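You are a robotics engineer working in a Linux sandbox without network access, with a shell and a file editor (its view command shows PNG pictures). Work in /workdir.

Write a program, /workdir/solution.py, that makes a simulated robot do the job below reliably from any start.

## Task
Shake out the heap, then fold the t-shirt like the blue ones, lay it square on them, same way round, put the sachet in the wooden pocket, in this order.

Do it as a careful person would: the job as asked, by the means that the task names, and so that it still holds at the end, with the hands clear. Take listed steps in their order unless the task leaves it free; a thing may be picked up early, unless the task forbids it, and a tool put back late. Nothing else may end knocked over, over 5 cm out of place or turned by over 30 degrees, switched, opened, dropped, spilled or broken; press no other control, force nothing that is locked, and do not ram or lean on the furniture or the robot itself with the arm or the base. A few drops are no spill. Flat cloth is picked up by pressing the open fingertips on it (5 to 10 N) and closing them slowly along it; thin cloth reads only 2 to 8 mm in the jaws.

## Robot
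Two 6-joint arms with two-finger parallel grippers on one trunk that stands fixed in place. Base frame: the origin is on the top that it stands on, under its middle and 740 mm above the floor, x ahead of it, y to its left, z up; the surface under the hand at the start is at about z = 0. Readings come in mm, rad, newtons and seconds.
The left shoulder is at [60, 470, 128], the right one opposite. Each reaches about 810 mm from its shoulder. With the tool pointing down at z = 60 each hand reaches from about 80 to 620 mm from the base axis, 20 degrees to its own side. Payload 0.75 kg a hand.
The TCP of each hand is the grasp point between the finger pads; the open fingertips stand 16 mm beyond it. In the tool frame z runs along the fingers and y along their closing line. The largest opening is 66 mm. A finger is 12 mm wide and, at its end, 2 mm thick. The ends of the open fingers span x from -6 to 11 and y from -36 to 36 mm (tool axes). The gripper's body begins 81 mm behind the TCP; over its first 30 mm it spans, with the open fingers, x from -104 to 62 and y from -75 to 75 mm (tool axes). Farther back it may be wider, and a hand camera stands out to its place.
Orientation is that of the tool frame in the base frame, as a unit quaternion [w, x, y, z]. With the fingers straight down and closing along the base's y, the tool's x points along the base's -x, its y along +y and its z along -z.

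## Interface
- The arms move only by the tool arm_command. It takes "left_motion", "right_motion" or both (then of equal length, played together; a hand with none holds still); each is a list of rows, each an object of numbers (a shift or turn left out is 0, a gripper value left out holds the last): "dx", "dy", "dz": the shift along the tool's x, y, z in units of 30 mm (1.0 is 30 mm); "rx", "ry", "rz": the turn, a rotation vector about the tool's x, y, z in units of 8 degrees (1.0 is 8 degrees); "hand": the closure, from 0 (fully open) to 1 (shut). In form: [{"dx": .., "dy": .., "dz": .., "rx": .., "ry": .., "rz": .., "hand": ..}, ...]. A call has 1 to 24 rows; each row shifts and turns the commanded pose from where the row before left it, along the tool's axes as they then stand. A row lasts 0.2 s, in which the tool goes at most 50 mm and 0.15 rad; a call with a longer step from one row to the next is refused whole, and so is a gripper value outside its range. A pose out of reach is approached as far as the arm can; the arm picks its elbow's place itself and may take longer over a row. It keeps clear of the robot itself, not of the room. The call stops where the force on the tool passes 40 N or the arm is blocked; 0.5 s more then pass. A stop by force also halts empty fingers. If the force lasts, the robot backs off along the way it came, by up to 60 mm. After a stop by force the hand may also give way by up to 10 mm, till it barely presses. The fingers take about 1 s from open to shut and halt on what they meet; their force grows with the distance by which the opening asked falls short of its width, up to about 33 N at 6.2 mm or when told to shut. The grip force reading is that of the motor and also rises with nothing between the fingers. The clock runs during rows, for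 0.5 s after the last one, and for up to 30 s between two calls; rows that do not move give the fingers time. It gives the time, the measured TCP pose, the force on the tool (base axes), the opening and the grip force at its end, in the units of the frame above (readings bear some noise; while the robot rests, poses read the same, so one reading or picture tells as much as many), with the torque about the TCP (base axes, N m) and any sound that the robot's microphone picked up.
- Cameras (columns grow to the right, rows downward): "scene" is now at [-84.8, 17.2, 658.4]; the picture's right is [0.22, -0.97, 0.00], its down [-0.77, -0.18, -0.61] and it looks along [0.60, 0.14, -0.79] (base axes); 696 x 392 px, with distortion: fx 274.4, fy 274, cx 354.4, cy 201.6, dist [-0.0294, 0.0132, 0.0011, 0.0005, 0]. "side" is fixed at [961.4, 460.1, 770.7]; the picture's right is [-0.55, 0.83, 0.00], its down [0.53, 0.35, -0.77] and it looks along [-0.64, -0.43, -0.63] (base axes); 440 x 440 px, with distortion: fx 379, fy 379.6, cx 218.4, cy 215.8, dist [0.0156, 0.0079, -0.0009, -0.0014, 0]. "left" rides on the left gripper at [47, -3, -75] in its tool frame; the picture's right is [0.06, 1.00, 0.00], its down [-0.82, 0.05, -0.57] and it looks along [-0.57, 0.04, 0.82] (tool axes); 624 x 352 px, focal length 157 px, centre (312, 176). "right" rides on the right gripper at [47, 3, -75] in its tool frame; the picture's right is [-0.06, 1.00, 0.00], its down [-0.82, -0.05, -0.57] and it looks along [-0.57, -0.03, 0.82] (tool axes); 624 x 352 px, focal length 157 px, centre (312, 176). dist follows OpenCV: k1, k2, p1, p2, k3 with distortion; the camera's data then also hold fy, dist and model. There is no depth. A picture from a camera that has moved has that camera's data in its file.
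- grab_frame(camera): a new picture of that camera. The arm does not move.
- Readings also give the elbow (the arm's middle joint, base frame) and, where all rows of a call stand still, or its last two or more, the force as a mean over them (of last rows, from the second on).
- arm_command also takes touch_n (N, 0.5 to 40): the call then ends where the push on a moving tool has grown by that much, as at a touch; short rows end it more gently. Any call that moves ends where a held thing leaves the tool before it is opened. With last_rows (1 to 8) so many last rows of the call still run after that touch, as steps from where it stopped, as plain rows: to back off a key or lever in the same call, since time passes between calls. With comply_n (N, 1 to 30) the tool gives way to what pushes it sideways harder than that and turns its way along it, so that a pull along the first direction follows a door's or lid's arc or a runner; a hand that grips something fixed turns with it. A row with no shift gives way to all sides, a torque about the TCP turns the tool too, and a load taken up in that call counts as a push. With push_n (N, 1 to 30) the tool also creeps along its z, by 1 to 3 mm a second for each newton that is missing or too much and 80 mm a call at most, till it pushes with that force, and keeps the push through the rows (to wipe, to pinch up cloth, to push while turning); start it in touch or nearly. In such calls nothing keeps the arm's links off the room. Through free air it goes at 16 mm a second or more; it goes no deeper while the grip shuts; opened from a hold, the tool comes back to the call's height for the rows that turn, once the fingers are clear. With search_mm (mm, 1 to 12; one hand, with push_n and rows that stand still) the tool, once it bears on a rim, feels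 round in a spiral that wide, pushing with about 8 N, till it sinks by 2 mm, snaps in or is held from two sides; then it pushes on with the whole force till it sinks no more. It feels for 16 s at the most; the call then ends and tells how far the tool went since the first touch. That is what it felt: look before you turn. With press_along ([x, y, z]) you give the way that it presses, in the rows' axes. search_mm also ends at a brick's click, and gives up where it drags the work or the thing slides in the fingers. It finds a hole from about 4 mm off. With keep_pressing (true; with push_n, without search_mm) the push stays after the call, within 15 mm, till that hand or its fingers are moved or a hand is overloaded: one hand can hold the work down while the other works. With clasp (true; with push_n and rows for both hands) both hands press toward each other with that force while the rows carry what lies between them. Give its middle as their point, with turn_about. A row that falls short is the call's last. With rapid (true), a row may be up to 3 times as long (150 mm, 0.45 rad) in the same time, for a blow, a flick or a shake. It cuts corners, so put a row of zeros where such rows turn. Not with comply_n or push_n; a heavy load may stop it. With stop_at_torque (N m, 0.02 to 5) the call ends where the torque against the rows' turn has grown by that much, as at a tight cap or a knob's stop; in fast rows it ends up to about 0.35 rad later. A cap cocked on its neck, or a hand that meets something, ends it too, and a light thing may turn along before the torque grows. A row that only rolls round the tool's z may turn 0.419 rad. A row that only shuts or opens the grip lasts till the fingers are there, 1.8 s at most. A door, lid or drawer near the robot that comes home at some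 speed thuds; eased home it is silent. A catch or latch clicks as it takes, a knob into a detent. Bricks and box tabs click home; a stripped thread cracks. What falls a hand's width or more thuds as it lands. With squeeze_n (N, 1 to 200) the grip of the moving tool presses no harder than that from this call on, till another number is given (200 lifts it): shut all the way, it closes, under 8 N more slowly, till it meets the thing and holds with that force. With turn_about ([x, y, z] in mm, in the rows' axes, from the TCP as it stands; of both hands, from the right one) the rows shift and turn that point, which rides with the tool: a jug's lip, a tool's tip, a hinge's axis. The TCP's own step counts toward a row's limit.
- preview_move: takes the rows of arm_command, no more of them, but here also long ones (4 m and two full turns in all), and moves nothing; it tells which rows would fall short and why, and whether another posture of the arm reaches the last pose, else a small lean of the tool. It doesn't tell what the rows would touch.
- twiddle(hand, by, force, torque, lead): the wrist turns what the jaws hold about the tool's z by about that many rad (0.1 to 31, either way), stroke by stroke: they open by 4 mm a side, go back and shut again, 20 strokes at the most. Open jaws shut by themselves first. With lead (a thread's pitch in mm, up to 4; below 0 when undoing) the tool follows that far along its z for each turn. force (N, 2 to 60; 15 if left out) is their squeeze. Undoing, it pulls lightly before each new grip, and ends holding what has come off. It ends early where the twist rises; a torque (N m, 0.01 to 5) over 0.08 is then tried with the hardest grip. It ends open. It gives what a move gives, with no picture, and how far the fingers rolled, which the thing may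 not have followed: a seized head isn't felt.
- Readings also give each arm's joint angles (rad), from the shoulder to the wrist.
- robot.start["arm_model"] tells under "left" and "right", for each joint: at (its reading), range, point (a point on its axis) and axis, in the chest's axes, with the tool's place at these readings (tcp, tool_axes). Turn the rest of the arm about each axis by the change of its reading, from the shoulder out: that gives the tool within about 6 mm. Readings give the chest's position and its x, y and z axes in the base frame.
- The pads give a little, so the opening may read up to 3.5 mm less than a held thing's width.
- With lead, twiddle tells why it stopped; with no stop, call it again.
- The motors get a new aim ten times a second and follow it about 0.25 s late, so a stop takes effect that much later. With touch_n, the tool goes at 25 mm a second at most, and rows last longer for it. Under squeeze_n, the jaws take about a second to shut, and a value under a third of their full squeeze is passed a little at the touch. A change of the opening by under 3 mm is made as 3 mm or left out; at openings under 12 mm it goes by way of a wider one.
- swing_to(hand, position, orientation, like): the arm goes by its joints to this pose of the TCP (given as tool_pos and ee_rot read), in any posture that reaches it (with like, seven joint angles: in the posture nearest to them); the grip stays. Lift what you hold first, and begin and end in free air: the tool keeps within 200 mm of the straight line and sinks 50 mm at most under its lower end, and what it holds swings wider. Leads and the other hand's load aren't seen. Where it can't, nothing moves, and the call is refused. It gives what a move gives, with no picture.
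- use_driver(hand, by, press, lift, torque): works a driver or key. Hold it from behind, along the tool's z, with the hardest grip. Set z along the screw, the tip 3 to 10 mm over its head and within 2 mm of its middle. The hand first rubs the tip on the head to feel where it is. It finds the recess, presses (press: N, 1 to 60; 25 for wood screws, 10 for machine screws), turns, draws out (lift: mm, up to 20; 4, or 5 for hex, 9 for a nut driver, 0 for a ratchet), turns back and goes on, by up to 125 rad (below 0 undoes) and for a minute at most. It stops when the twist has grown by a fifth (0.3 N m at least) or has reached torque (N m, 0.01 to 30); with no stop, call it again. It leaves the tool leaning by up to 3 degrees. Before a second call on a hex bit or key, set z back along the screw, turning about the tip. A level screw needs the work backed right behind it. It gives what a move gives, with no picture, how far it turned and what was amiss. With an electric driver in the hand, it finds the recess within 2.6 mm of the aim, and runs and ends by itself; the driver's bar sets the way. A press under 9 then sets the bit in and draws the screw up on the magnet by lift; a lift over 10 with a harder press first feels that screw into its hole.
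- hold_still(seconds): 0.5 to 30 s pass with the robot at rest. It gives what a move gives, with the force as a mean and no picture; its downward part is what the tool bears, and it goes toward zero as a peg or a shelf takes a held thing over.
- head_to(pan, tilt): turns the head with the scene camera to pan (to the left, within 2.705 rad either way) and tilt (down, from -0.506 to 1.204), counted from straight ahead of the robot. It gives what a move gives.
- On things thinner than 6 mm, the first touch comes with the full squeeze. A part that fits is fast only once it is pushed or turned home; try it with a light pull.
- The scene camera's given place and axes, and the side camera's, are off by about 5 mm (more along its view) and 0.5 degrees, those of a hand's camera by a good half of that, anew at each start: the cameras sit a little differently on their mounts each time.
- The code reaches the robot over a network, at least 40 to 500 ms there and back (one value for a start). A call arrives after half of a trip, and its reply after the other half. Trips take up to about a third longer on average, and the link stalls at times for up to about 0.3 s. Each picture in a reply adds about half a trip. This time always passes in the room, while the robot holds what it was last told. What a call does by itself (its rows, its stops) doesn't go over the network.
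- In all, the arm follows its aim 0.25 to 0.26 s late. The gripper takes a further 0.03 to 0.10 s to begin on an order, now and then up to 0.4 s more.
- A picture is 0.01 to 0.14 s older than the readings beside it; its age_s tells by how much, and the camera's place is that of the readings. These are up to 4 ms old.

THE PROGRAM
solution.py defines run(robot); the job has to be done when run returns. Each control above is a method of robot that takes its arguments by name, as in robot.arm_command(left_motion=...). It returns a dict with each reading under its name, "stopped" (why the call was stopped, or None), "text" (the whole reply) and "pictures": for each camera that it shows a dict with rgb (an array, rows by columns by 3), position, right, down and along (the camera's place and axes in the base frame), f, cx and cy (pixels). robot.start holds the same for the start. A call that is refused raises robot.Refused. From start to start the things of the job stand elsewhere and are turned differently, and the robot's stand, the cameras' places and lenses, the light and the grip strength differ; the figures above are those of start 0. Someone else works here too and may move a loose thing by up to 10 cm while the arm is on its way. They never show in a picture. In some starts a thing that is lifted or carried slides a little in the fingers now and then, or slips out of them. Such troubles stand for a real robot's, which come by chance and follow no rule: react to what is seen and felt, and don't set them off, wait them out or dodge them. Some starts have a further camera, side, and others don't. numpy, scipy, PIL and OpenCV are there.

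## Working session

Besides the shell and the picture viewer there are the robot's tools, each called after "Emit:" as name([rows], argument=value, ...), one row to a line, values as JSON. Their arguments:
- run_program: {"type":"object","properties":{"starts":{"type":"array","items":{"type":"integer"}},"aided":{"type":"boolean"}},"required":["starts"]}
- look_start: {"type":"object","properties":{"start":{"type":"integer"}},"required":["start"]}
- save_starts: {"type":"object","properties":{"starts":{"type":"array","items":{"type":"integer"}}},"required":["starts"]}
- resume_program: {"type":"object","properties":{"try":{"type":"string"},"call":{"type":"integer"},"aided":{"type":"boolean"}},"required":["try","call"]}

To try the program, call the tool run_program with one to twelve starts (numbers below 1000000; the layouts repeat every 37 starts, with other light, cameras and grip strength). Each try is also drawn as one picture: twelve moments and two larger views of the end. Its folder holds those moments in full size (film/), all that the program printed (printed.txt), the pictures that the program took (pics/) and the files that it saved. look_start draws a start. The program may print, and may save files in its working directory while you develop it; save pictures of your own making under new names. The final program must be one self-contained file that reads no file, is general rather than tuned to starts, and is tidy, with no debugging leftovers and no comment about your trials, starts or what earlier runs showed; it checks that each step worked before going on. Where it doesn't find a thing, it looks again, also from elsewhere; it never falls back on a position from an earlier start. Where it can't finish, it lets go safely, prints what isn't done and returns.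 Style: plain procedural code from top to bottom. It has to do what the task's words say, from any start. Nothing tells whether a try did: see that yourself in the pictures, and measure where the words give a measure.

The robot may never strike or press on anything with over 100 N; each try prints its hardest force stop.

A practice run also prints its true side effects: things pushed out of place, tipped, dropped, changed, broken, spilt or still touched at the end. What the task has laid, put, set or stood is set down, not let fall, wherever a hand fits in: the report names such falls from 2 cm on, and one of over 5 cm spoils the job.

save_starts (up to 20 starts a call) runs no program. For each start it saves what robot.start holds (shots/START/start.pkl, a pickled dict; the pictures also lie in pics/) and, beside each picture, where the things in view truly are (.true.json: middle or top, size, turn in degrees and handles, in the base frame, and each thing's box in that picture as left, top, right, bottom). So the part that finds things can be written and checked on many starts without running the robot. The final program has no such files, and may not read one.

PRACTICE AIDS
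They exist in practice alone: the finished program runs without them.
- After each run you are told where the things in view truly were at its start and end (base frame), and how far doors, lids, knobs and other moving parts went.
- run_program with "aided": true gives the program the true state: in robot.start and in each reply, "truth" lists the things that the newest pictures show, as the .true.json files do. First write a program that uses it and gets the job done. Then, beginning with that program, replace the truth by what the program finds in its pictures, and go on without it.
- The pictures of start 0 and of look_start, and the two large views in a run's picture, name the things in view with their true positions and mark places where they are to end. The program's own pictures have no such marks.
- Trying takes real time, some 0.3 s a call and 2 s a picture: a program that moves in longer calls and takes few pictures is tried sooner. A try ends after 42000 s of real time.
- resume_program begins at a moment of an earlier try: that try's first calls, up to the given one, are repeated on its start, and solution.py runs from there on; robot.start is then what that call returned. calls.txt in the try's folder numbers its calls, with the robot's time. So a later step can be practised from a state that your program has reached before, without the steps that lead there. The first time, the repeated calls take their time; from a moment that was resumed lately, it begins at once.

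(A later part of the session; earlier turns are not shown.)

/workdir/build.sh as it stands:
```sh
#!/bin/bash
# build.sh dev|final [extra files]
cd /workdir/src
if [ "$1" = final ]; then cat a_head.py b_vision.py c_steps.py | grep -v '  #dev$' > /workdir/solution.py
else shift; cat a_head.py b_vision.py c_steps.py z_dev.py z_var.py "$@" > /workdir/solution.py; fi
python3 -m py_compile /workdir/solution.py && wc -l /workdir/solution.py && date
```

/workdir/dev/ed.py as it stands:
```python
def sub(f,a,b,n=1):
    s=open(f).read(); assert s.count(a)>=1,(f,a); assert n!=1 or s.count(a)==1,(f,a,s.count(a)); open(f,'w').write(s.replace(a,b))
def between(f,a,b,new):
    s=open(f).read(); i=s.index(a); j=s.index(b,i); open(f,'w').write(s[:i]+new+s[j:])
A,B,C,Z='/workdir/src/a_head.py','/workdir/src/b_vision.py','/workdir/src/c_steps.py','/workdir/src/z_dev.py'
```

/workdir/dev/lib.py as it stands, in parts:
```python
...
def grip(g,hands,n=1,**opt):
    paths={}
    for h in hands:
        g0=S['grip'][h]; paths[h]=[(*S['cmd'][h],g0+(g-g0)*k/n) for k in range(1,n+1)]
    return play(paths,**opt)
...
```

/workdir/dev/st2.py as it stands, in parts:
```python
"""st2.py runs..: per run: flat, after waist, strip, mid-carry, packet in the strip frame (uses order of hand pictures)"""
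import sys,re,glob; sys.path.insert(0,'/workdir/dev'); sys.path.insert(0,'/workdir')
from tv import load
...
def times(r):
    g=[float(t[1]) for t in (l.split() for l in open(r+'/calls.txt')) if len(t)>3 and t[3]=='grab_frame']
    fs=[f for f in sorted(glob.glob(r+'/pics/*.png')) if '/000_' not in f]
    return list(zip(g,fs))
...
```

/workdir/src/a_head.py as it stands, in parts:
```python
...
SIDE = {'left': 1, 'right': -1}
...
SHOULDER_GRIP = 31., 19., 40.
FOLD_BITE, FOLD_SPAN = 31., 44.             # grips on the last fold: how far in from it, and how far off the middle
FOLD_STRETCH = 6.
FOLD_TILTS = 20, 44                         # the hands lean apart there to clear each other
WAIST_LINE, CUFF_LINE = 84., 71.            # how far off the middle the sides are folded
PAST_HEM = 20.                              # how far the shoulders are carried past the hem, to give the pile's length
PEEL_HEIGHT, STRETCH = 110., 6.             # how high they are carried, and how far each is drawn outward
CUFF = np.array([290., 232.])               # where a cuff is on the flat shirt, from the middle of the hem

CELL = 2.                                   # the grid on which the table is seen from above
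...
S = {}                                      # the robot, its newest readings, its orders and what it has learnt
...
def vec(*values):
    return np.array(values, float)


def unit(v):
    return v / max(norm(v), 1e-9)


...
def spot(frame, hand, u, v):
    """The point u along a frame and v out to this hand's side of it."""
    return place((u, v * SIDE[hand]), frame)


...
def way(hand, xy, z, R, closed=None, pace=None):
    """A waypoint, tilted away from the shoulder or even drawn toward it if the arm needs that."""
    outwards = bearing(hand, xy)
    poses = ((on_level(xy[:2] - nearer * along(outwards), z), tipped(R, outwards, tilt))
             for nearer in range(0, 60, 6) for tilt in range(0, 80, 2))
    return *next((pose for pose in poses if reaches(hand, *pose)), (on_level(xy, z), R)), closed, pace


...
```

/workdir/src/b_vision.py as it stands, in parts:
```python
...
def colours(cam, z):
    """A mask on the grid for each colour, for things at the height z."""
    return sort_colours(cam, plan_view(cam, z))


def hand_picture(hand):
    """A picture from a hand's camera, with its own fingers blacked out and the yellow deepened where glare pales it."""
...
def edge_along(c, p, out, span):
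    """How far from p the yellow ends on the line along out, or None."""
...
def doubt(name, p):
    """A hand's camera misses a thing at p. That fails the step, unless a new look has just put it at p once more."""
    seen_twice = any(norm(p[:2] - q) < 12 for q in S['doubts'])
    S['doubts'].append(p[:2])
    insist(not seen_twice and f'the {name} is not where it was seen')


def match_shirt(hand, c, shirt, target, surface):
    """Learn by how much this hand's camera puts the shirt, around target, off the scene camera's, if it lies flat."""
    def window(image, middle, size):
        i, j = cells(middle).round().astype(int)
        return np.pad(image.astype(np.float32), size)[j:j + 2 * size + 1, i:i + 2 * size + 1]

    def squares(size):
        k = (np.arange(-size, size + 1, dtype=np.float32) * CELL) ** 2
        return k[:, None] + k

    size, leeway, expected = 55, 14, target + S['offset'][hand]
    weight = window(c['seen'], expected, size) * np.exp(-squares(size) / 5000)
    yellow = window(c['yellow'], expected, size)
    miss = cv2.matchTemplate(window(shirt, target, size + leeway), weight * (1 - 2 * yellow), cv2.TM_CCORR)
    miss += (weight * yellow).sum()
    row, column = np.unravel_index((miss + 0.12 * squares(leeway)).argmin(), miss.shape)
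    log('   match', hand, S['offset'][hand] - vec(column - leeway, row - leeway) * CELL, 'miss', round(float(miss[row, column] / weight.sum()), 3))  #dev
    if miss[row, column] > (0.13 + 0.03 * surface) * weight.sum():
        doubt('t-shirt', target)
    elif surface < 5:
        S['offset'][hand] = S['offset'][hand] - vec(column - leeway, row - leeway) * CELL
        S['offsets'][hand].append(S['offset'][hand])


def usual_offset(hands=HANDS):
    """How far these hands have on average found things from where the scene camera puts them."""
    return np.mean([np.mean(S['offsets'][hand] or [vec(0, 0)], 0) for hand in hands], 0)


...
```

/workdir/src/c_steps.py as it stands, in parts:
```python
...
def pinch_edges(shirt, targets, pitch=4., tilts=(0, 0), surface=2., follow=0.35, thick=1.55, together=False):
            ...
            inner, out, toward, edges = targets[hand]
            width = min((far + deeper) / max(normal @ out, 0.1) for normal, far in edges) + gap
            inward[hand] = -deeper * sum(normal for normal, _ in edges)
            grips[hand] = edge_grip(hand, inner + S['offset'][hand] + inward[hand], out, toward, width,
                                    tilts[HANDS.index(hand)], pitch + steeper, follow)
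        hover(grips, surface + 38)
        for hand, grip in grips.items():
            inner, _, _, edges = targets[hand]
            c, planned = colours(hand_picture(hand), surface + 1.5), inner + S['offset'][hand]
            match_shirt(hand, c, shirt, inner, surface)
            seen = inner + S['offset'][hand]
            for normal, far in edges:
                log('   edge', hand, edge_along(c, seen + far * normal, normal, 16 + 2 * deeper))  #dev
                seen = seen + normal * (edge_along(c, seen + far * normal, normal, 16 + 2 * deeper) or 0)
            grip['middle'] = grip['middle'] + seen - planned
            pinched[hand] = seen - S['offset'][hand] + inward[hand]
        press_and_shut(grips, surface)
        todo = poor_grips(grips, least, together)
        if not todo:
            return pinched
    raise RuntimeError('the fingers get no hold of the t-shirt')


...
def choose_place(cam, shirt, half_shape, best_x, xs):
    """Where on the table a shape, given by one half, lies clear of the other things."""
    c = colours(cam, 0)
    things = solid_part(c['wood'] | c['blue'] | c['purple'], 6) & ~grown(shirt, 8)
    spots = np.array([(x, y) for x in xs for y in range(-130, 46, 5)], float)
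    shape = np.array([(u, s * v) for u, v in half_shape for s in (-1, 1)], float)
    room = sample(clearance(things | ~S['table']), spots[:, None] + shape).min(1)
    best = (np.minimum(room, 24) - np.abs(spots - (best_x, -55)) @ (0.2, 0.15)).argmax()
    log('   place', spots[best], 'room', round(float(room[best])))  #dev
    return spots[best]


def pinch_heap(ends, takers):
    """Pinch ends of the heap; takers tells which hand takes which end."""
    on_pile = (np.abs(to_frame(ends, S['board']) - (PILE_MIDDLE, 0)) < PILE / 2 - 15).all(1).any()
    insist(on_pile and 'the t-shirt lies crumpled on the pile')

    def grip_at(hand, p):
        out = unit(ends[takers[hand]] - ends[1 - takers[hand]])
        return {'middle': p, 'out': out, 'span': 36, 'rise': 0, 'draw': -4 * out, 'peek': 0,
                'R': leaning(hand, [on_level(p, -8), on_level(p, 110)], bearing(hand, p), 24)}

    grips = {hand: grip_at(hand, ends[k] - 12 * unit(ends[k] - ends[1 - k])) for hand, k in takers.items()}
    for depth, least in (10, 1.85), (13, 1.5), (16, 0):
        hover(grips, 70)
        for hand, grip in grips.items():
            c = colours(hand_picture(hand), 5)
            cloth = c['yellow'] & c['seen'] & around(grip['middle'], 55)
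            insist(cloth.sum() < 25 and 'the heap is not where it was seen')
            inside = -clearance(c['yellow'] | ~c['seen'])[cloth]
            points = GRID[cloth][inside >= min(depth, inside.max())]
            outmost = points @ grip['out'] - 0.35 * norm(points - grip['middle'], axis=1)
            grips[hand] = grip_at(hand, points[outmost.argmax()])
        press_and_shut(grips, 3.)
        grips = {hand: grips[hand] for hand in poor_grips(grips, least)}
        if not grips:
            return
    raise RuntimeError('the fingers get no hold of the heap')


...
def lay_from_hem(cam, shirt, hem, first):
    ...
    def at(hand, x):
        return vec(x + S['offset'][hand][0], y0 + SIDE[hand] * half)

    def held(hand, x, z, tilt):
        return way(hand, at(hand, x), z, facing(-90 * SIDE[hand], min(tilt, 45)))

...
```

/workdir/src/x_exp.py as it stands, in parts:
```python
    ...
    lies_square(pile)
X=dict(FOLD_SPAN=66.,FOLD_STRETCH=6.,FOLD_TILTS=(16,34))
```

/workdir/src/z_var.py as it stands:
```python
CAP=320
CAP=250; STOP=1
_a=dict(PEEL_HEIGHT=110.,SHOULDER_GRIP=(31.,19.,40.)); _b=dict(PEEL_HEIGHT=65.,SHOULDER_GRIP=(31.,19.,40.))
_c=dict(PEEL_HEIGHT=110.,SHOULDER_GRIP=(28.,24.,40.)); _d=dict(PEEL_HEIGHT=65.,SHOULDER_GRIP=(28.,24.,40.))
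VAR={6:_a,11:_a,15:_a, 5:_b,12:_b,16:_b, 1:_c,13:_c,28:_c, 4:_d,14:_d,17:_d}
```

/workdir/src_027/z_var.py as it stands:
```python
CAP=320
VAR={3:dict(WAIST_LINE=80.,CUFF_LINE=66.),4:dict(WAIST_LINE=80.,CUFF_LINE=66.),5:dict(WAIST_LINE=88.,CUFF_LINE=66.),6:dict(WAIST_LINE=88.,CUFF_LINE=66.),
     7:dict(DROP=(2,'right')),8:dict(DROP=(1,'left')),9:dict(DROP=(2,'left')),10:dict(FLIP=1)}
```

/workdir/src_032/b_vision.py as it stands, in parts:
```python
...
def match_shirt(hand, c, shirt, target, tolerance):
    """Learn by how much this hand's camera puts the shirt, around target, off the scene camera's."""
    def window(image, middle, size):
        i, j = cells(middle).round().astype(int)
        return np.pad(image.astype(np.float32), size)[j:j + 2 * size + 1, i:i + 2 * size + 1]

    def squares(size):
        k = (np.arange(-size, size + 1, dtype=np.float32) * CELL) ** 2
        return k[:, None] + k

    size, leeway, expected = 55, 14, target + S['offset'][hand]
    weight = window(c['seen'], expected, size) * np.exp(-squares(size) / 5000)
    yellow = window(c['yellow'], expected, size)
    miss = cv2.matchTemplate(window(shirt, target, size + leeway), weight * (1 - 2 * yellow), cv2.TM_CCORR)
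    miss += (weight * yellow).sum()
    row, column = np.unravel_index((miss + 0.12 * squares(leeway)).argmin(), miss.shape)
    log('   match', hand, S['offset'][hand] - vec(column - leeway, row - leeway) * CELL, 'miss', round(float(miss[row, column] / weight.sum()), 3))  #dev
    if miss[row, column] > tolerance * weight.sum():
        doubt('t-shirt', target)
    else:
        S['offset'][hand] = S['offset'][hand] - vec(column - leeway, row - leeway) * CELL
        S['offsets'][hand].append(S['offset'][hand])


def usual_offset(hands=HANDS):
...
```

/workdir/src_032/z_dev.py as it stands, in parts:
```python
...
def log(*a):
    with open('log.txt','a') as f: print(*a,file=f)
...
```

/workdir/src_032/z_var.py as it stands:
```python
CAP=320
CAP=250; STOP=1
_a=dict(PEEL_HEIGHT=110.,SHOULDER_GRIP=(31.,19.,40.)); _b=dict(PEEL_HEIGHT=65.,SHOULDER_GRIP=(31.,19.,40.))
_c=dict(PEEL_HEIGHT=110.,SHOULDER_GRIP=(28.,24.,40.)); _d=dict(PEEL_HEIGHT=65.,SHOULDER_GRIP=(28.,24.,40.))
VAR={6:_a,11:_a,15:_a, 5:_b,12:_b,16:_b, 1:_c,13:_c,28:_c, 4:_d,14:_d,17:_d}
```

View /workdir/view/m.png

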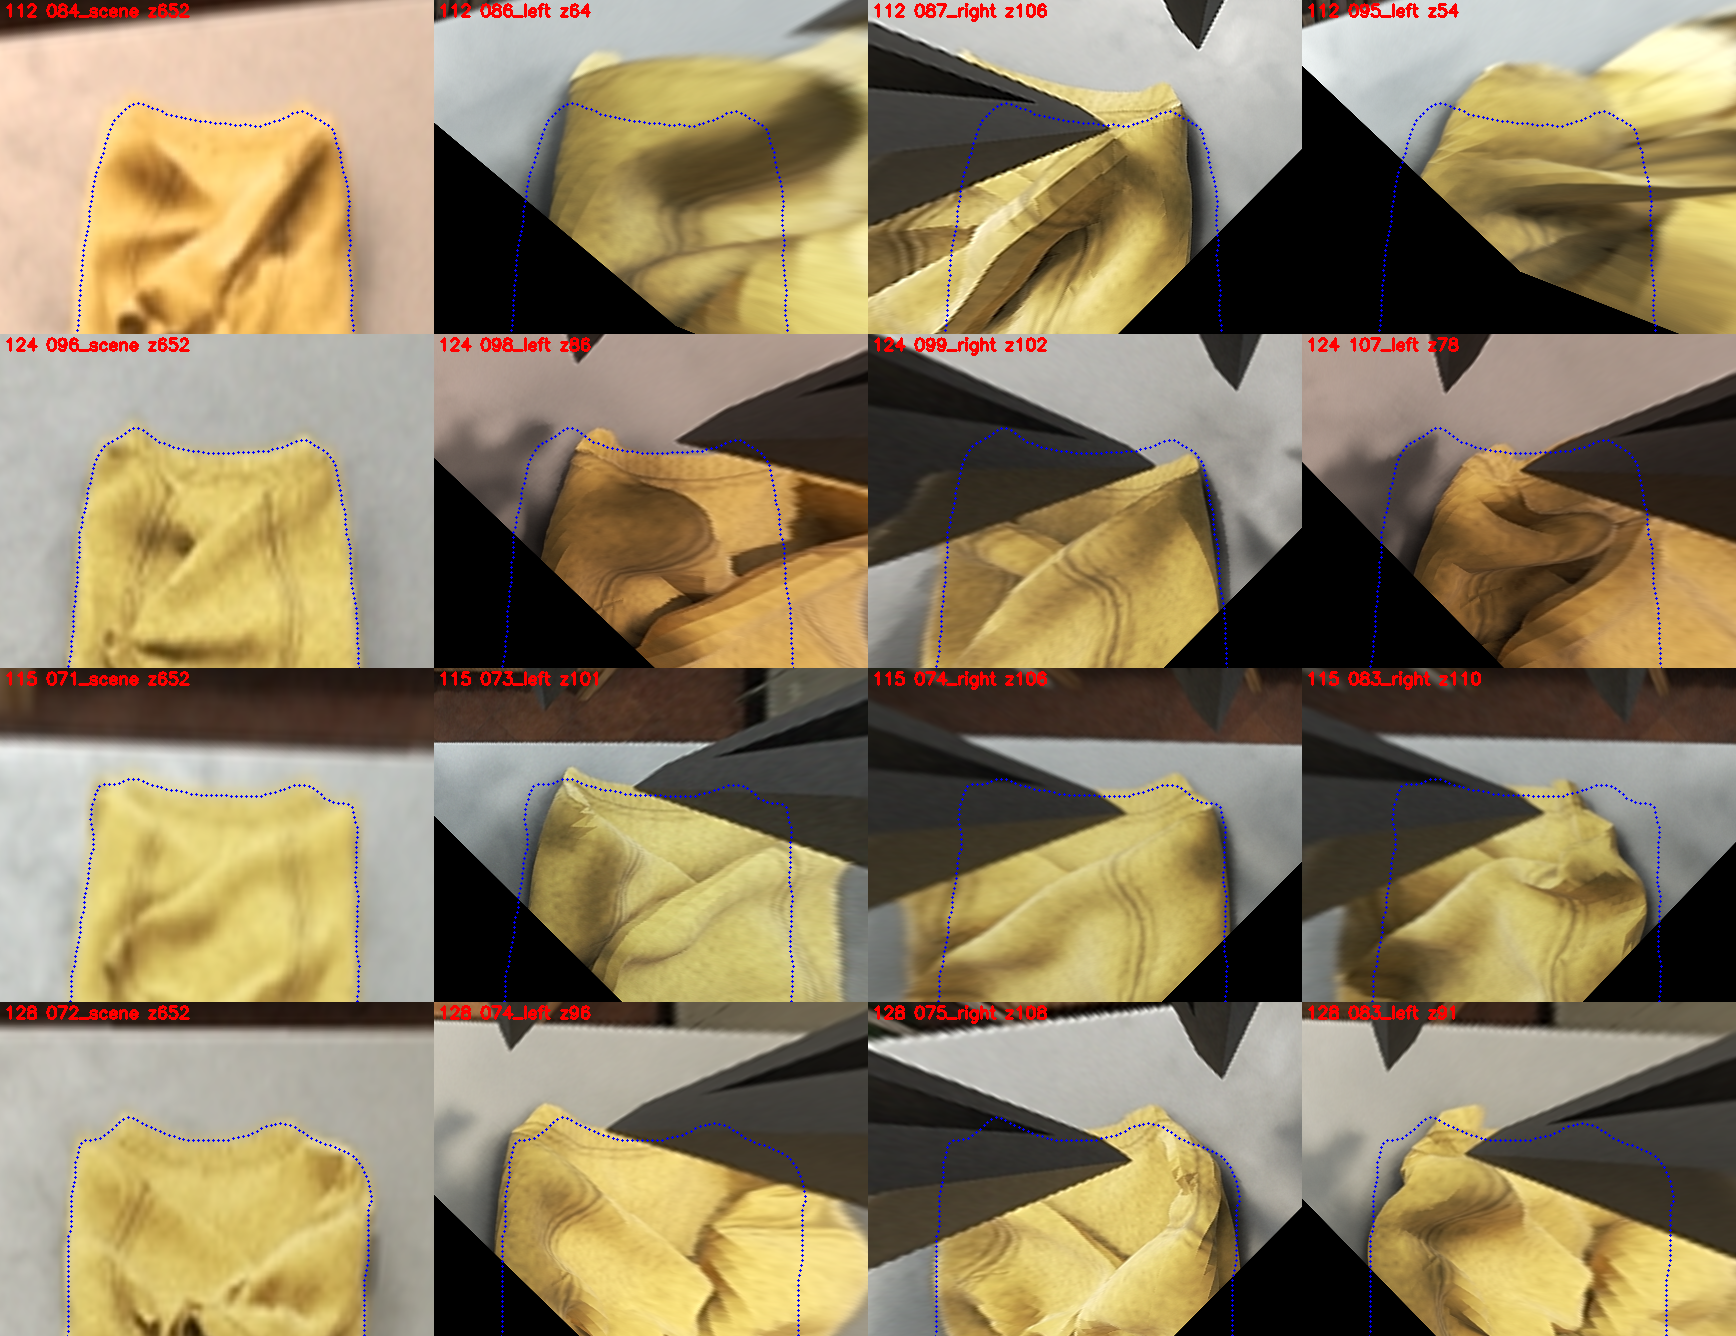

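```bash
cd /workdir/runs && head -120 032_start139/log.txt | grep -vE "^\[down|truth" | cut -c1-150 | awk '/pinch\]/{k=2} /tip=/{if(k>0){print;k--};next} {print}'; tail -32 032_start116/log.txt | cut -c1-170 | head -22
```

```text
layout 28 {'PEEL_HEIGHT': 110.0, 'SHOULDER_GRIP': (28.0, 24.0, 40.0)}
== 3.0 shake out [None] hem 11.2 area 31980.0 print False
   lag {'left': array([-0.1,  2.5,  2.4])} F {'left': np.float64(1.0)}
[pinch] t=13.2
    l tip=[647.5  50.8   2.3] err=[17.4  5.6 22.3] F=[14.3, -4.5, 10.0] w=0.0 g=25.7
   MISSED ['left']
   lag {'left': array([-1. , -2.4, -7.1])} F {'left': np.float64(-0.6)}
    l tip=[611.2  78.9   6.4] err=[-0.6 -2.4 -0.7] F=[3.8, -4.3, 1.9] w=35.9 g=0.1
[pinch] t=24.4
    l tip=[621.   78.9   3. ] err=[12.  -5.3 25.2] F=[10.8, -6.7, 12.8] w=2.0 g=29.6
== 30.2 shake out [None, 'nearer'] hem 15.3 area 37876.0 print False
   place [165. -55.] room 69
   lag {'left': array([ 2.7, -2.1,  6.9]), 'right': array([ 1.9, -1.8, -2.4])} F {'left': np.float64(2.2), 'right': np.float64(1.7)}
    l tip=[442.9 244.1   4.9] err=[ 2.9 -2.8  7.6] F=[1.9, 0.1, 2.4] w=36.9 g=0.1
[pinch] t=39.2
    l tip=[447.9 249.7   1.4] err=[6.5 6.6 9.9] F=[-4.9, 10.6, 9.8] w=0.0 g=25.8
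    r tip=[538.1   9.9   9.1] err=[ 4.4 -2.5  7.7] F=[-3.6, -4.2, 7.4] w=2.5 g=33.5
   MISSED ['left']
   lag {'left': array([ 2.8, -2.8,  8.1])} F {'left': np.float64(2.3)}
[pinch] t=48.4
    l tip=[449.9 248.7   1.5] err=[ 6.6  6.9 10.3] F=[-6.8, 12.3, 11.5] w=0.0 g=25.1
   MISSED ['left']
   lag {'left': array([ 2.7, -2. ,  7.4])} F {'left': np.float64(2.8)}
    l tip=[442.7 238.3   4. ] err=[ 2.7 -2.4  7.3] F=[1.1, 0.5, 2.9] w=36.0 g=0.1
[pinch] t=57.6
    l tip=[443.6 235.8   1.7] err=[ 2.2 -1.2  9.7] F=[-5.0, 4.6, 10.7] w=0.0 g=26.1
   MISSED ['left']
   MISHAP RuntimeError: the fingers get no hold of the heap
[mishap] t=59.2
    l tip=[438.3 235.6   2.6] err=[-3.1 -1.4 -8.1] F=[-1.0, 0.8, -1.8] w=36.0 g=0.0
== 63.6 shake out [None, 'nearer', 'mishap'] hem 11.9 area 38764.0 print False
   place [165. -55.] room 69
   lag {'left': array([ 2.9, -4.1,  7.5]), 'right': array([-0.2, -3.1, -2. ])} F {'left': np.float64(1.9), 'right': np.float64(1.8)}
[pinch] t=72.7
    l tip=[449.7 252.1   1.2] err=[4.7 5.1 9.3] F=[-8.3, 11.3, 11.2] w=0.0 g=26.1
    r tip=[527.8  13.8   8.1] err=[ 3.8 -0.  12. ] F=[-7.3, -7.2, 10.4] w=3.0 g=32.9
   MISSED ['left']
   lag {'left': array([ 0.1, -3.7,  7.4])} F {'left': np.float64(2.2)}
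[pinch] t=81.9
    l tip=[452.2 245.3   2.6] err=[ 2.4 -1.4 10.8] F=[-5.0, 4.5, 9.6] w=0.0 g=26.2
   MISSED ['left']
   lag {'left': array([ 1.6, -1.4,  8.5])} F {'left': np.float64(2.5)}
    l tip=[450.2 245.4   3. ] err=[ 3.1 -2.8  6.9] F=[1.6, -1.2, 3.0] w=36.0 g=0.0
[pinch] t=91.4
    l tip=[451.6 242.8   2.1] err=[ 3.4 -1.6 11.1] F=[-3.3, 3.2, 9.6] w=1.6 g=33.1
   MISHAP RuntimeError: a hand lost what it held
[mishap] t=94.8
    l tip=[378.5  80.1 450.5] err=[-1.5  2.3  0.5] F=[-4.7, 4.3, -7.5] w=0.1 g=33.1
== 106.0 shake out [None, 'nearer', 'mishap', 'put down'] hem 10.7 area 57552.0 print True
   place [165. -55.] room 69
   lag {'left': array([ 1.3, -1.7,  7.8]), 'right': array([ 3.4, -2. ,  0.2])} F {'left': np.float64(1.2), 'right': np.float64(2.0)}
[pinch] t=115.5
    l tip=[478.2  15.8   2.1] err=[ 3.7 -4.5  9.3] F=[1.0, -2.2, 8.7] w=1.7 g=33.2
    r tip=[ 147.5 -233.7    6.4] err=[ 2.3 -0.7  1.5] F=[-3.2, -7.5, 17.2] w=4.0 g=33.1
   MISSED ['left']
   lag {'left': array([ 0.1, -0.8, -4.3])} F {'left': np.float64(1.2)}
[pinch] t=124.7
    l tip=[473.9  30.5   1.9] err=[ 4.1 -2.9 10.1] F=[-1.5, 1.2, 6.4] w=2.3 g=33.4
   stretched 221
   frame [ 441.7  -50.8 -176.8] width 320 cover 0.744
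   reach [609, 463]
== 139.2 shake out [None, 'nearer', 'mishap', 'put down', 'spread'] hem 2.5 area 103732.0 print False
   place [120. -55.] room 28
   match left [0. 2.] miss 0.011
   edge left 3.0
   edge left 3.0
   match right [ 4. -4.] miss 0.008
   edge right 6.0
   edge right 3.0
   lag {'left': array([ 1.7, -3.3,  8. ]), 'right': array([ 1.7, -2. ,  2. ])} F {'left': np.float64(1.6), 'right': np.float64(2.4)}
    l tip=[423.3  96.6   3.5] err=[ 2.1 -3.9 11.3] F=[-2.5, 0.1, 16.1] w=31.2 g=0.3
       [{'centre': [524.0, -381.0, 11.0], 'yaw': -3.0, 'tilt': 0}, {'top': [394.0, 301.0, 8.0], 'yaw': 102.0}, {'centre': [569.0, 335.0, 39.0], 'yaw': 102.0, 'tilt': 0}]
   board [395.  298.2  12.4] by hand None
   MISHAP RuntimeError: the board is not where it was seen
[mishap] t=247.2
    l tip=[401.  236.3  54. ] err=[0.6 1.2 2. ] F=[1.1, -0.1, 1.6] w=49.9 g=0.0
    r tip=[ 197.9 -420.9  260. ] err=[-2.1 -0.9 -5. ] F=[-0.7, 0.0, -2.2] w=23.8 g=0.1
== 250.9 board [395.1 298.3  12.4] goal [190. 290. -25.]
      truth {'centre': [269.0, -50.0, 14.0], 'corners': [[162.0, -128.0, 16.0], [354.0, -143.0, 21.0], [361.0, 41.0, 21.0], [186.0, 70.0, 9.0]], 'top_z': 42.0, 'own_corne
       [{'centre': [524.0, -381.0, 11.0], 'yaw': -3.0, 'tilt': 0}, {'top': [394.0, 301.0, 8.0], 'yaw': 102.0}, {'centre': [569.0, 335.0, 39.0], 'yaw': 102.0, 'tilt': 0}]
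Traceback (most recent call last):
  File "solution.py", line 1604, in run
    try: _run(robot); log('end',S['reading']['time_s'])
         ~~~~^^^^^^^
  File "solution.py", line 1532, in run
    if not fold_onto_pile():
           ~~~~~~~~~~~~~~^^
  File "solution.py", line 1423, in fold_onto_pile
    board = bring_board(work_place(S['home'], shirt), 22)
  File "solution.py", line 1325, in bring_board
    slide_board(board, goal, within)
    ~~~~~~~~~~~^^^^^^^^^^^^^^^^^^^^^
  File "solution.py", line 1289, in slide_board
```

```bash
cd /workdir/runs && python3 - <<'E'
import sys; sys.path.insert(0,'/workdir/dev')
from st2 import *
T=[(t,f) for t,f in times('032_start139') if t<108 and ('scene' in f or 'left' in f)]
ims=[]
for t,f in T[2:22]:
    im=cv2.resize(cv2.imread(f),(480,270)); cv2.putText(im,f'{t} '+f.split('/')[-1],(4,16),0,.55,(0,0,255),2); ims.append(im)
while len(ims)%4: ims.append(ims[0]*0)
cv2.imwrite('/workdir/view/m.png',np.vstack([np.hstack(ims[i:i+4]) for i in range(0,len(ims),4)]))
E
```

```text
(no output)
```

View /workdir/view/m.png

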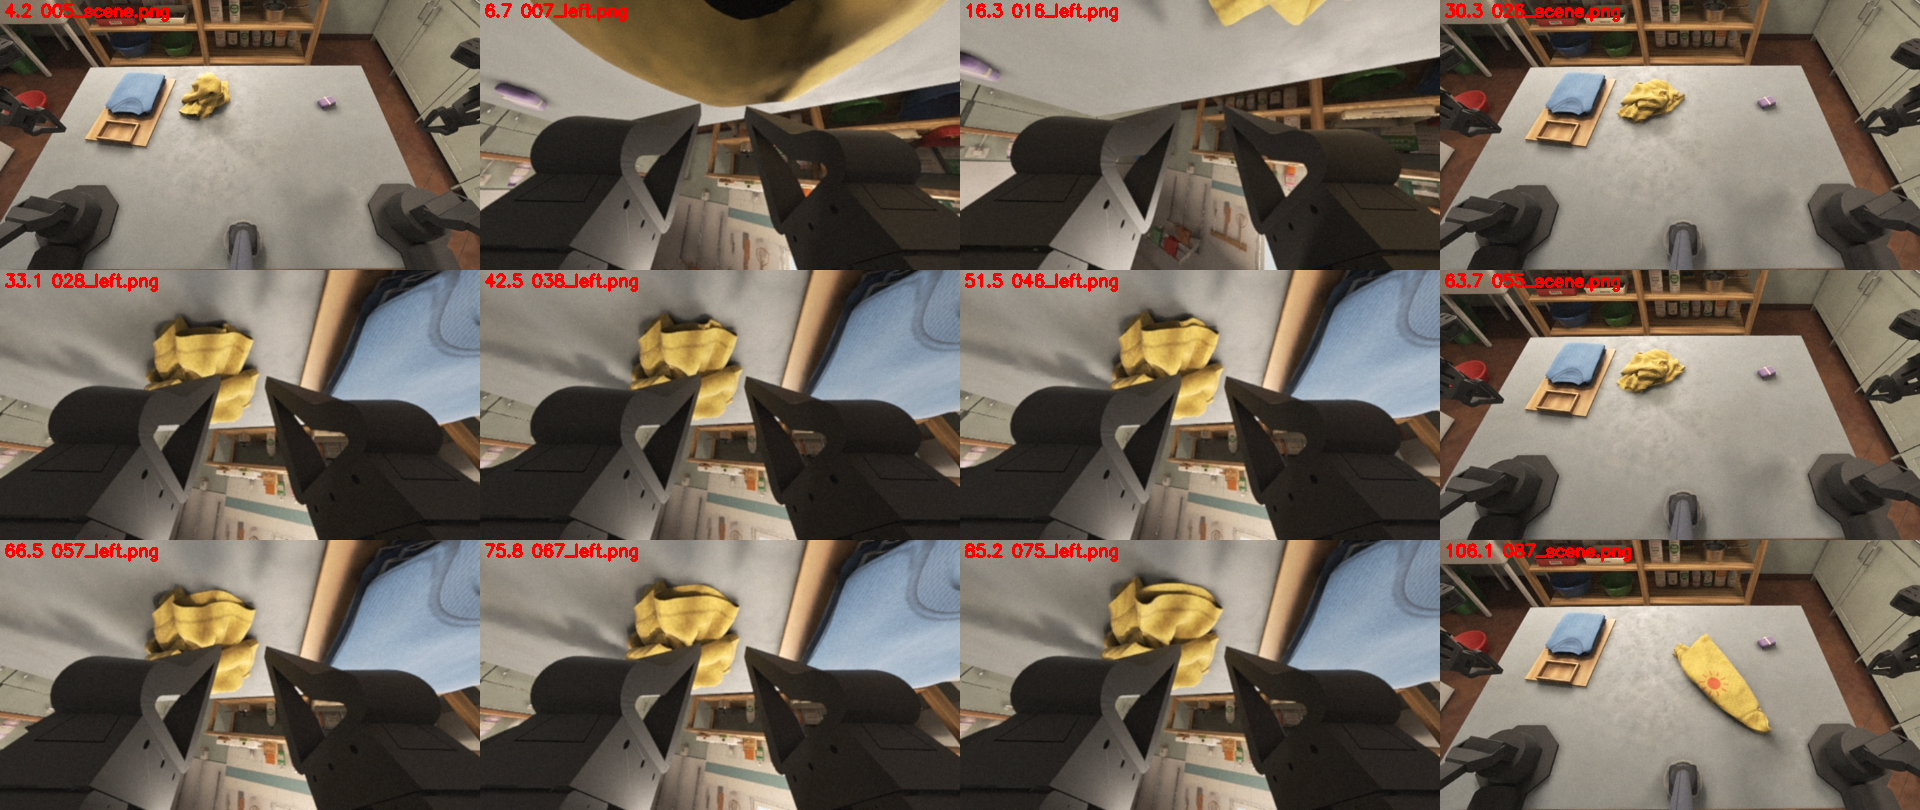

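```bash
cd /workdir/runs && python3 - <<'E'
import sys; sys.path.insert(0,'/workdir/dev')
from st2 import *
T=[f for t,f in times('032_start116') if 'left' in f]
a=cv2.imread(T[-1]); b=cv2.imread(T[-3]); print(T[-1]); print(a[60,::40])
cv2.imwrite('/workdir/view/m.png',np.hstack([cv2.resize(x,None,fx=1.5,fy=1.5) for x in(a,b)]))
E
```

```text
032_start116/pics/139_left.png
[[255 255 255]
 [255 255 254]
 [255 255 255]
 [255 255 255]
 [255 255 255]
 [255 254 255]
 [255 255 246]
 [255 255 238]
 [199 195 173]
 [ 80  82  76]
 [ 85  87  80]
 [113 121 116]
 [169 177 166]
 [255 254 251]
 [255 255 249]
 [255 255 253]]
```

View /workdir/view/m.png

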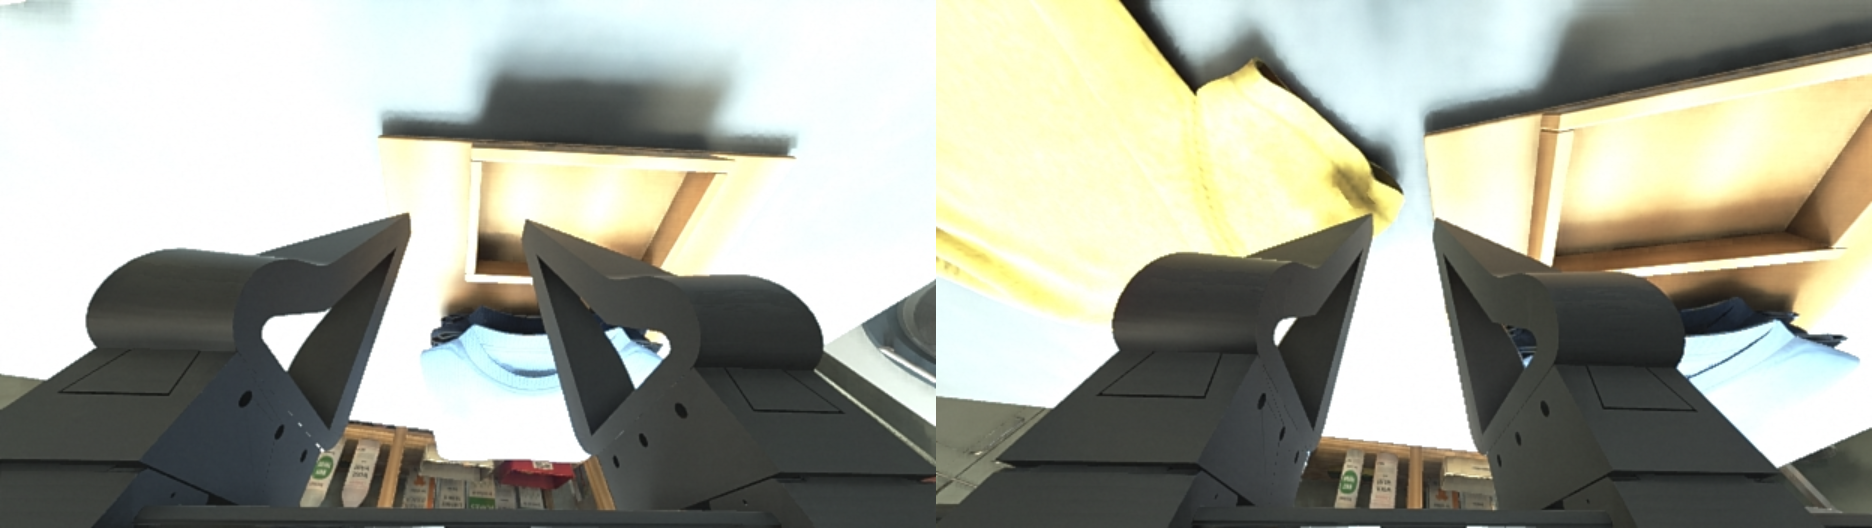

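```bash
cd /workdir && python3 - <<'E'
import sys; sys.path.insert(0,'dev')
from ed import *
sub(A,"FOLD_BITE, FOLD_SPAN = 31., 44. ","FOLD_BITE, FOLD_SPAN = 31., 60. ")
sub(A,"FOLD_STRETCH = 6.\nFOLD_TILTS = 20, 44 ","FOLD_TILTS = 18, 38 ")
sub(A,"PEEL_HEIGHT, STRETCH = 110., 6.             # how high they are carried, and how far each is drawn outward\n",
      "PEEL_HEIGHT = 110.                          # how high they are carried\n"
      "STRETCH = 6.                                # how far each hand draws outward to keep the cloth between them taut\n")
sub(C,"FOLD_STRETCH","STRETCH")
sub(B,'''def match_shirt(hand, c, shirt, target, surface):
    """Learn by how much this hand's camera puts the shirt, around target, off the scene camera's, if it lies flat."""''','''def reliance(cam, surface):
    """The part of a shift on which to rely: a camera low over bulky cloth misjudges how far off its edges are."""
    sight = unit(cam['along'][:2])
    return np.eye(2) - np.outer(sight, sight) * np.clip((74 + 8 * surface - cam['position'][2]) / 35, 0, 1)


def match_shirt(hand, c, shirt, target, tolerance):
    """How far from where it is expected this hand's camera sees the part of the shirt around target."""''')
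between(B,"    if miss[row, column] > (0.13 + 0.03 * surface)","def usual_offset",'''    if miss[row, column] > tolerance * weight.sum():
        doubt('t-shirt', target)
        return vec(0, 0)
    return vec(leeway - column, leeway - row) * CELL


''')
between(C,"            c, planned = colours(hand_picture(hand), surface + 1.5)","            grip['middle'] = grip['middle'] + seen",'''            cam, planned = hand_picture(hand), inner + S['offset'][hand]
            c, rely = colours(cam, surface + 1.5), reliance(cam, surface)
            seen = planned + rely @ match_shirt(hand, c, shirt, inner, 0.13 + 0.03 * surface)
            S['offset'][hand] = seen - inner
            S['offsets'][hand].append(seen - inner)
            for normal, far in edges:
                log('   edge', hand, edge_along(c, seen + far * normal, normal, 16 + 2 * deeper), 'rely', round(np.trace(rely) - 1, 2))  #dev
                seen = seen + rely @ normal * (edge_along(c, seen + far * normal, normal, 16 + 2 * deeper) or 0)
''')
sub(C,"for depth, least in (10, 1.85), (13, 1.5), (16, 0):","for depth, least in (13, 1.85), (19, 1.5), (26, 0):")
sub(C,"np.abs(spots - (best_x, -55))","np.abs(spots - (best_x, -50))")
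sub(C,'''        return vec(x + S['offset'][hand][0], y0 + SIDE[hand] * half)

    def held(hand, x, z, tilt):
        return way(''','''        return spot(vec(x0, y0, 2), hand, x - x0 + S['offset'][hand][0], half)

    def held(hand, x, z, tilt):
        return way(''')
E
python3 - <<'E'
s=open('/workdir/src/z_var.py').read().splitlines()[0]
open('/workdir/src/z_var.py','w').write(s+'''
CAP=330; STOP=0
VAR={}
''')
E
./build.sh dev && time K=unreach,"no reach",STOP,MISHAP,Trace,"not found",MISSED python3 dev/dry7.py 1 4 12 13 26 27 28 30 33 35 9 18 | cut -c1-420
```

```text
1618 /workdir/solution.py
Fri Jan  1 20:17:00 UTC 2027
== 1 t=210 ['put_in_pocket:209'] {'pile': (7, 'lift_by_fold', 129), 'table': (29, 'lift_by_fold', 129), 'pole': (43, 'fold_shoulders', 108), 'hands': (105, 'spread_heap', 11), 'hands:fold_edges': (67, 60), 'hands:fold_shoulders': (20, 98), 'hands:lift_by_fold': (32, 124), 'hands:lead_fold': (42, 129)}
== 4 t=208 ['put_in_pocket:207'] {'pile': (7, 'lift_by_fold', 128), 'table': (29, 'lift_by_fold', 128), 'pole': (43, 'fold_shoulders', 107), 'hands': (83, 'spread_heap', 11), 'hands:fold_edges': (67, 60), 'hands:fold_shoulders': (16, 98), 'hands:lift_by_fold': (31, 123), 'hands:lead_fold': (42, 129)}
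== 12 t=207 ['put_in_pocket:207'] {'pile': (7, 'lift_by_fold', 127), 'table': (27, 'fold_shoulders', 100), 'pole': (41, 'fold_shoulders', 108), 'hands': (79, 'spread_heap', 11), 'hands:fold_edges': (66, 60), 'hands:fold_shoulders': (26, 98), 'hands:lift_by_fold': (32, 123), 'hands:lead_fold': (43, 128)}
== 13 t=212 ['put_in_pocket:212'] {'pile': (7, 'lift_by_fold', 131), 'table': (29, 'lift_by_fold', 131), 'pole': (42, 'fold_shoulders', 109), 'hands': (111, 'spread_heap', 11), 'hands:fold_edges': (66, 61), 'hands:fold_shoulders': (16, 99), 'hands:lift_by_fold': (32, 126), 'hands:lead_fold': (43, 132)}
== 26 t=211 ['put_in_pocket:210'] {'pile': (8, 'lift_by_fold', 129), 'table': (16, 'fold_shoulders', 100), 'pole': (40, 'fold_shoulders', 108), 'hands': (93, 'spread_heap', 11), 'hands:fold_edges': (67, 60), 'hands:fold_shoulders': (35, 98), 'hands:lift_by_fold': (32, 124), 'hands:lead_fold': (43, 130)}
== 27 t=212 ['put_in_pocket:212'] {'pile': (7, 'lift_by_fold', 131), 'table': (16, 'spread_heap', 8), 'pole': (42, 'fold_shoulders', 109), 'hands': (118, 'spread_heap', 11), 'hands:fold_edges': (67, 61), 'hands:fold_shoulders': (16, 99), 'hands:lift_by_fold': (32, 126), 'hands:lead_fold': (44, 131)}
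== 28 t=225 ['put_in_pocket:225'] {'pile': (7, 'lift_by_fold', 143), 'table': (29, 'lift_by_fold', 143), 'pole': (44, 'fold_shoulders', 121), 'hands': (80, 'spread_heap', 24), 'hands:fold_edges': (67, 73), 'hands:fold_shoulders': (20, 111), 'hands:lift_by_fold': (31, 138), 'hands:lead_fold': (43, 144)}
== 30 t=235 ['put_in_pocket:235'] {'pile': (10, 'lift_by_fold', 148), 'table': (27, 'lift_by_fold', 118), 'pole': (30, 'fold_shoulders', 109), 'hands': (110, 'spread_heap', 11), 'hands:fold_edges': (41, 82), 'hands:fold_shoulders': (18, 99), 'hands:lift_by_fold': (32, 113), 'hands:lead_fold': (43, 151)}
== 33 t=209 ['put_in_pocket:208'] {'pile': (9, 'lift_by_fold', 127), 'table': (27, 'fold_shoulders', 100), 'pole': (42, 'fold_shoulders', 108), 'hands': (88, 'spread_heap', 11), 'hands:fold_edges': (67, 60), 'hands:fold_shoulders': (25, 98), 'hands:lift_by_fold': (32, 123), 'hands:lead_fold': (44, 128)}
== 35 t=210 ['put_in_pocket:210'] {'pile': (8, 'lift_by_fold', 129), 'table': (28, 'lift_by_fold', 129), 'pole': (53, 'fold_shoulders', 108), 'hands': (92, 'spread_heap', 11), 'hands:fold_edges': (67, 60), 'hands:fold_shoulders': (17, 98), 'hands:lift_by_fold': (32, 124), 'hands:lead_fold': (42, 130)}
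== 9 t=212 ['put_in_pocket:212'] {'pile': (8, 'lift_by_fold', 130), 'table': (16, 'spread_heap', 9), 'pole': (49, 'fold_shoulders', 109), 'hands': (107, 'spread_heap', 12), 'hands:fold_edges': (67, 61), 'hands:fold_shoulders': (16, 99), 'hands:lift_by_fold': (32, 125), 'hands:lead_fold': (43, 131)}
== 18 t=213 ['put_in_pocket:213'] {'pile': (7, 'lift_by_fold', 131), 'table': (23, 'spread_heap', 8), 'pole': (43, 'fold_shoulders', 109), 'hands': (93, None, 0), 'hands:fold_edges': (66, 61), 'hands:fold_shoulders': (20, 99), 'hands:lift_by_fold': (32, 126), 'hands:lead_fold': (42, 132)}
real	1m2.345s
user	1m50.640s
sys	0m11.397s
```

```bash
cd /workdir && sed -i 's/FOLD_TILTS = 18, 38 /FOLD_TILTS = 14, 38 /' src/a_head.py && ./build.sh dev && K=unreach,"no reach",STOP,MISHAP,Trace,"not found",MISSED python3 dev/dry7.py 1 26 | cut -c1-420
```

```text
1618 /workdir/solution.py
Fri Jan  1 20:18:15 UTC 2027
== 1 t=210 ['put_in_pocket:209'] {'pile': (13, 'lift_by_fold', 129), 'table': (29, 'lift_by_fold', 129), 'pole': (43, 'fold_shoulders', 108), 'hands': (105, 'spread_heap', 11), 'hands:fold_edges': (67, 60), 'hands:fold_shoulders': (20, 98), 'hands:lift_by_fold': (27, 124), 'hands:lead_fold': (38, 129)}
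== 26 t=211 ['put_in_pocket:210'] {'pile': (14, 'lift_by_fold', 129), 'table': (16, 'fold_shoulders', 100), 'pole': (40, 'fold_shoulders', 108), 'hands': (93, 'spread_heap', 11), 'hands:fold_edges': (67, 60), 'hands:fold_shoulders': (35, 98), 'hands:lift_by_fold': (28, 124), 'hands:lead_fold': (39, 130)}
```

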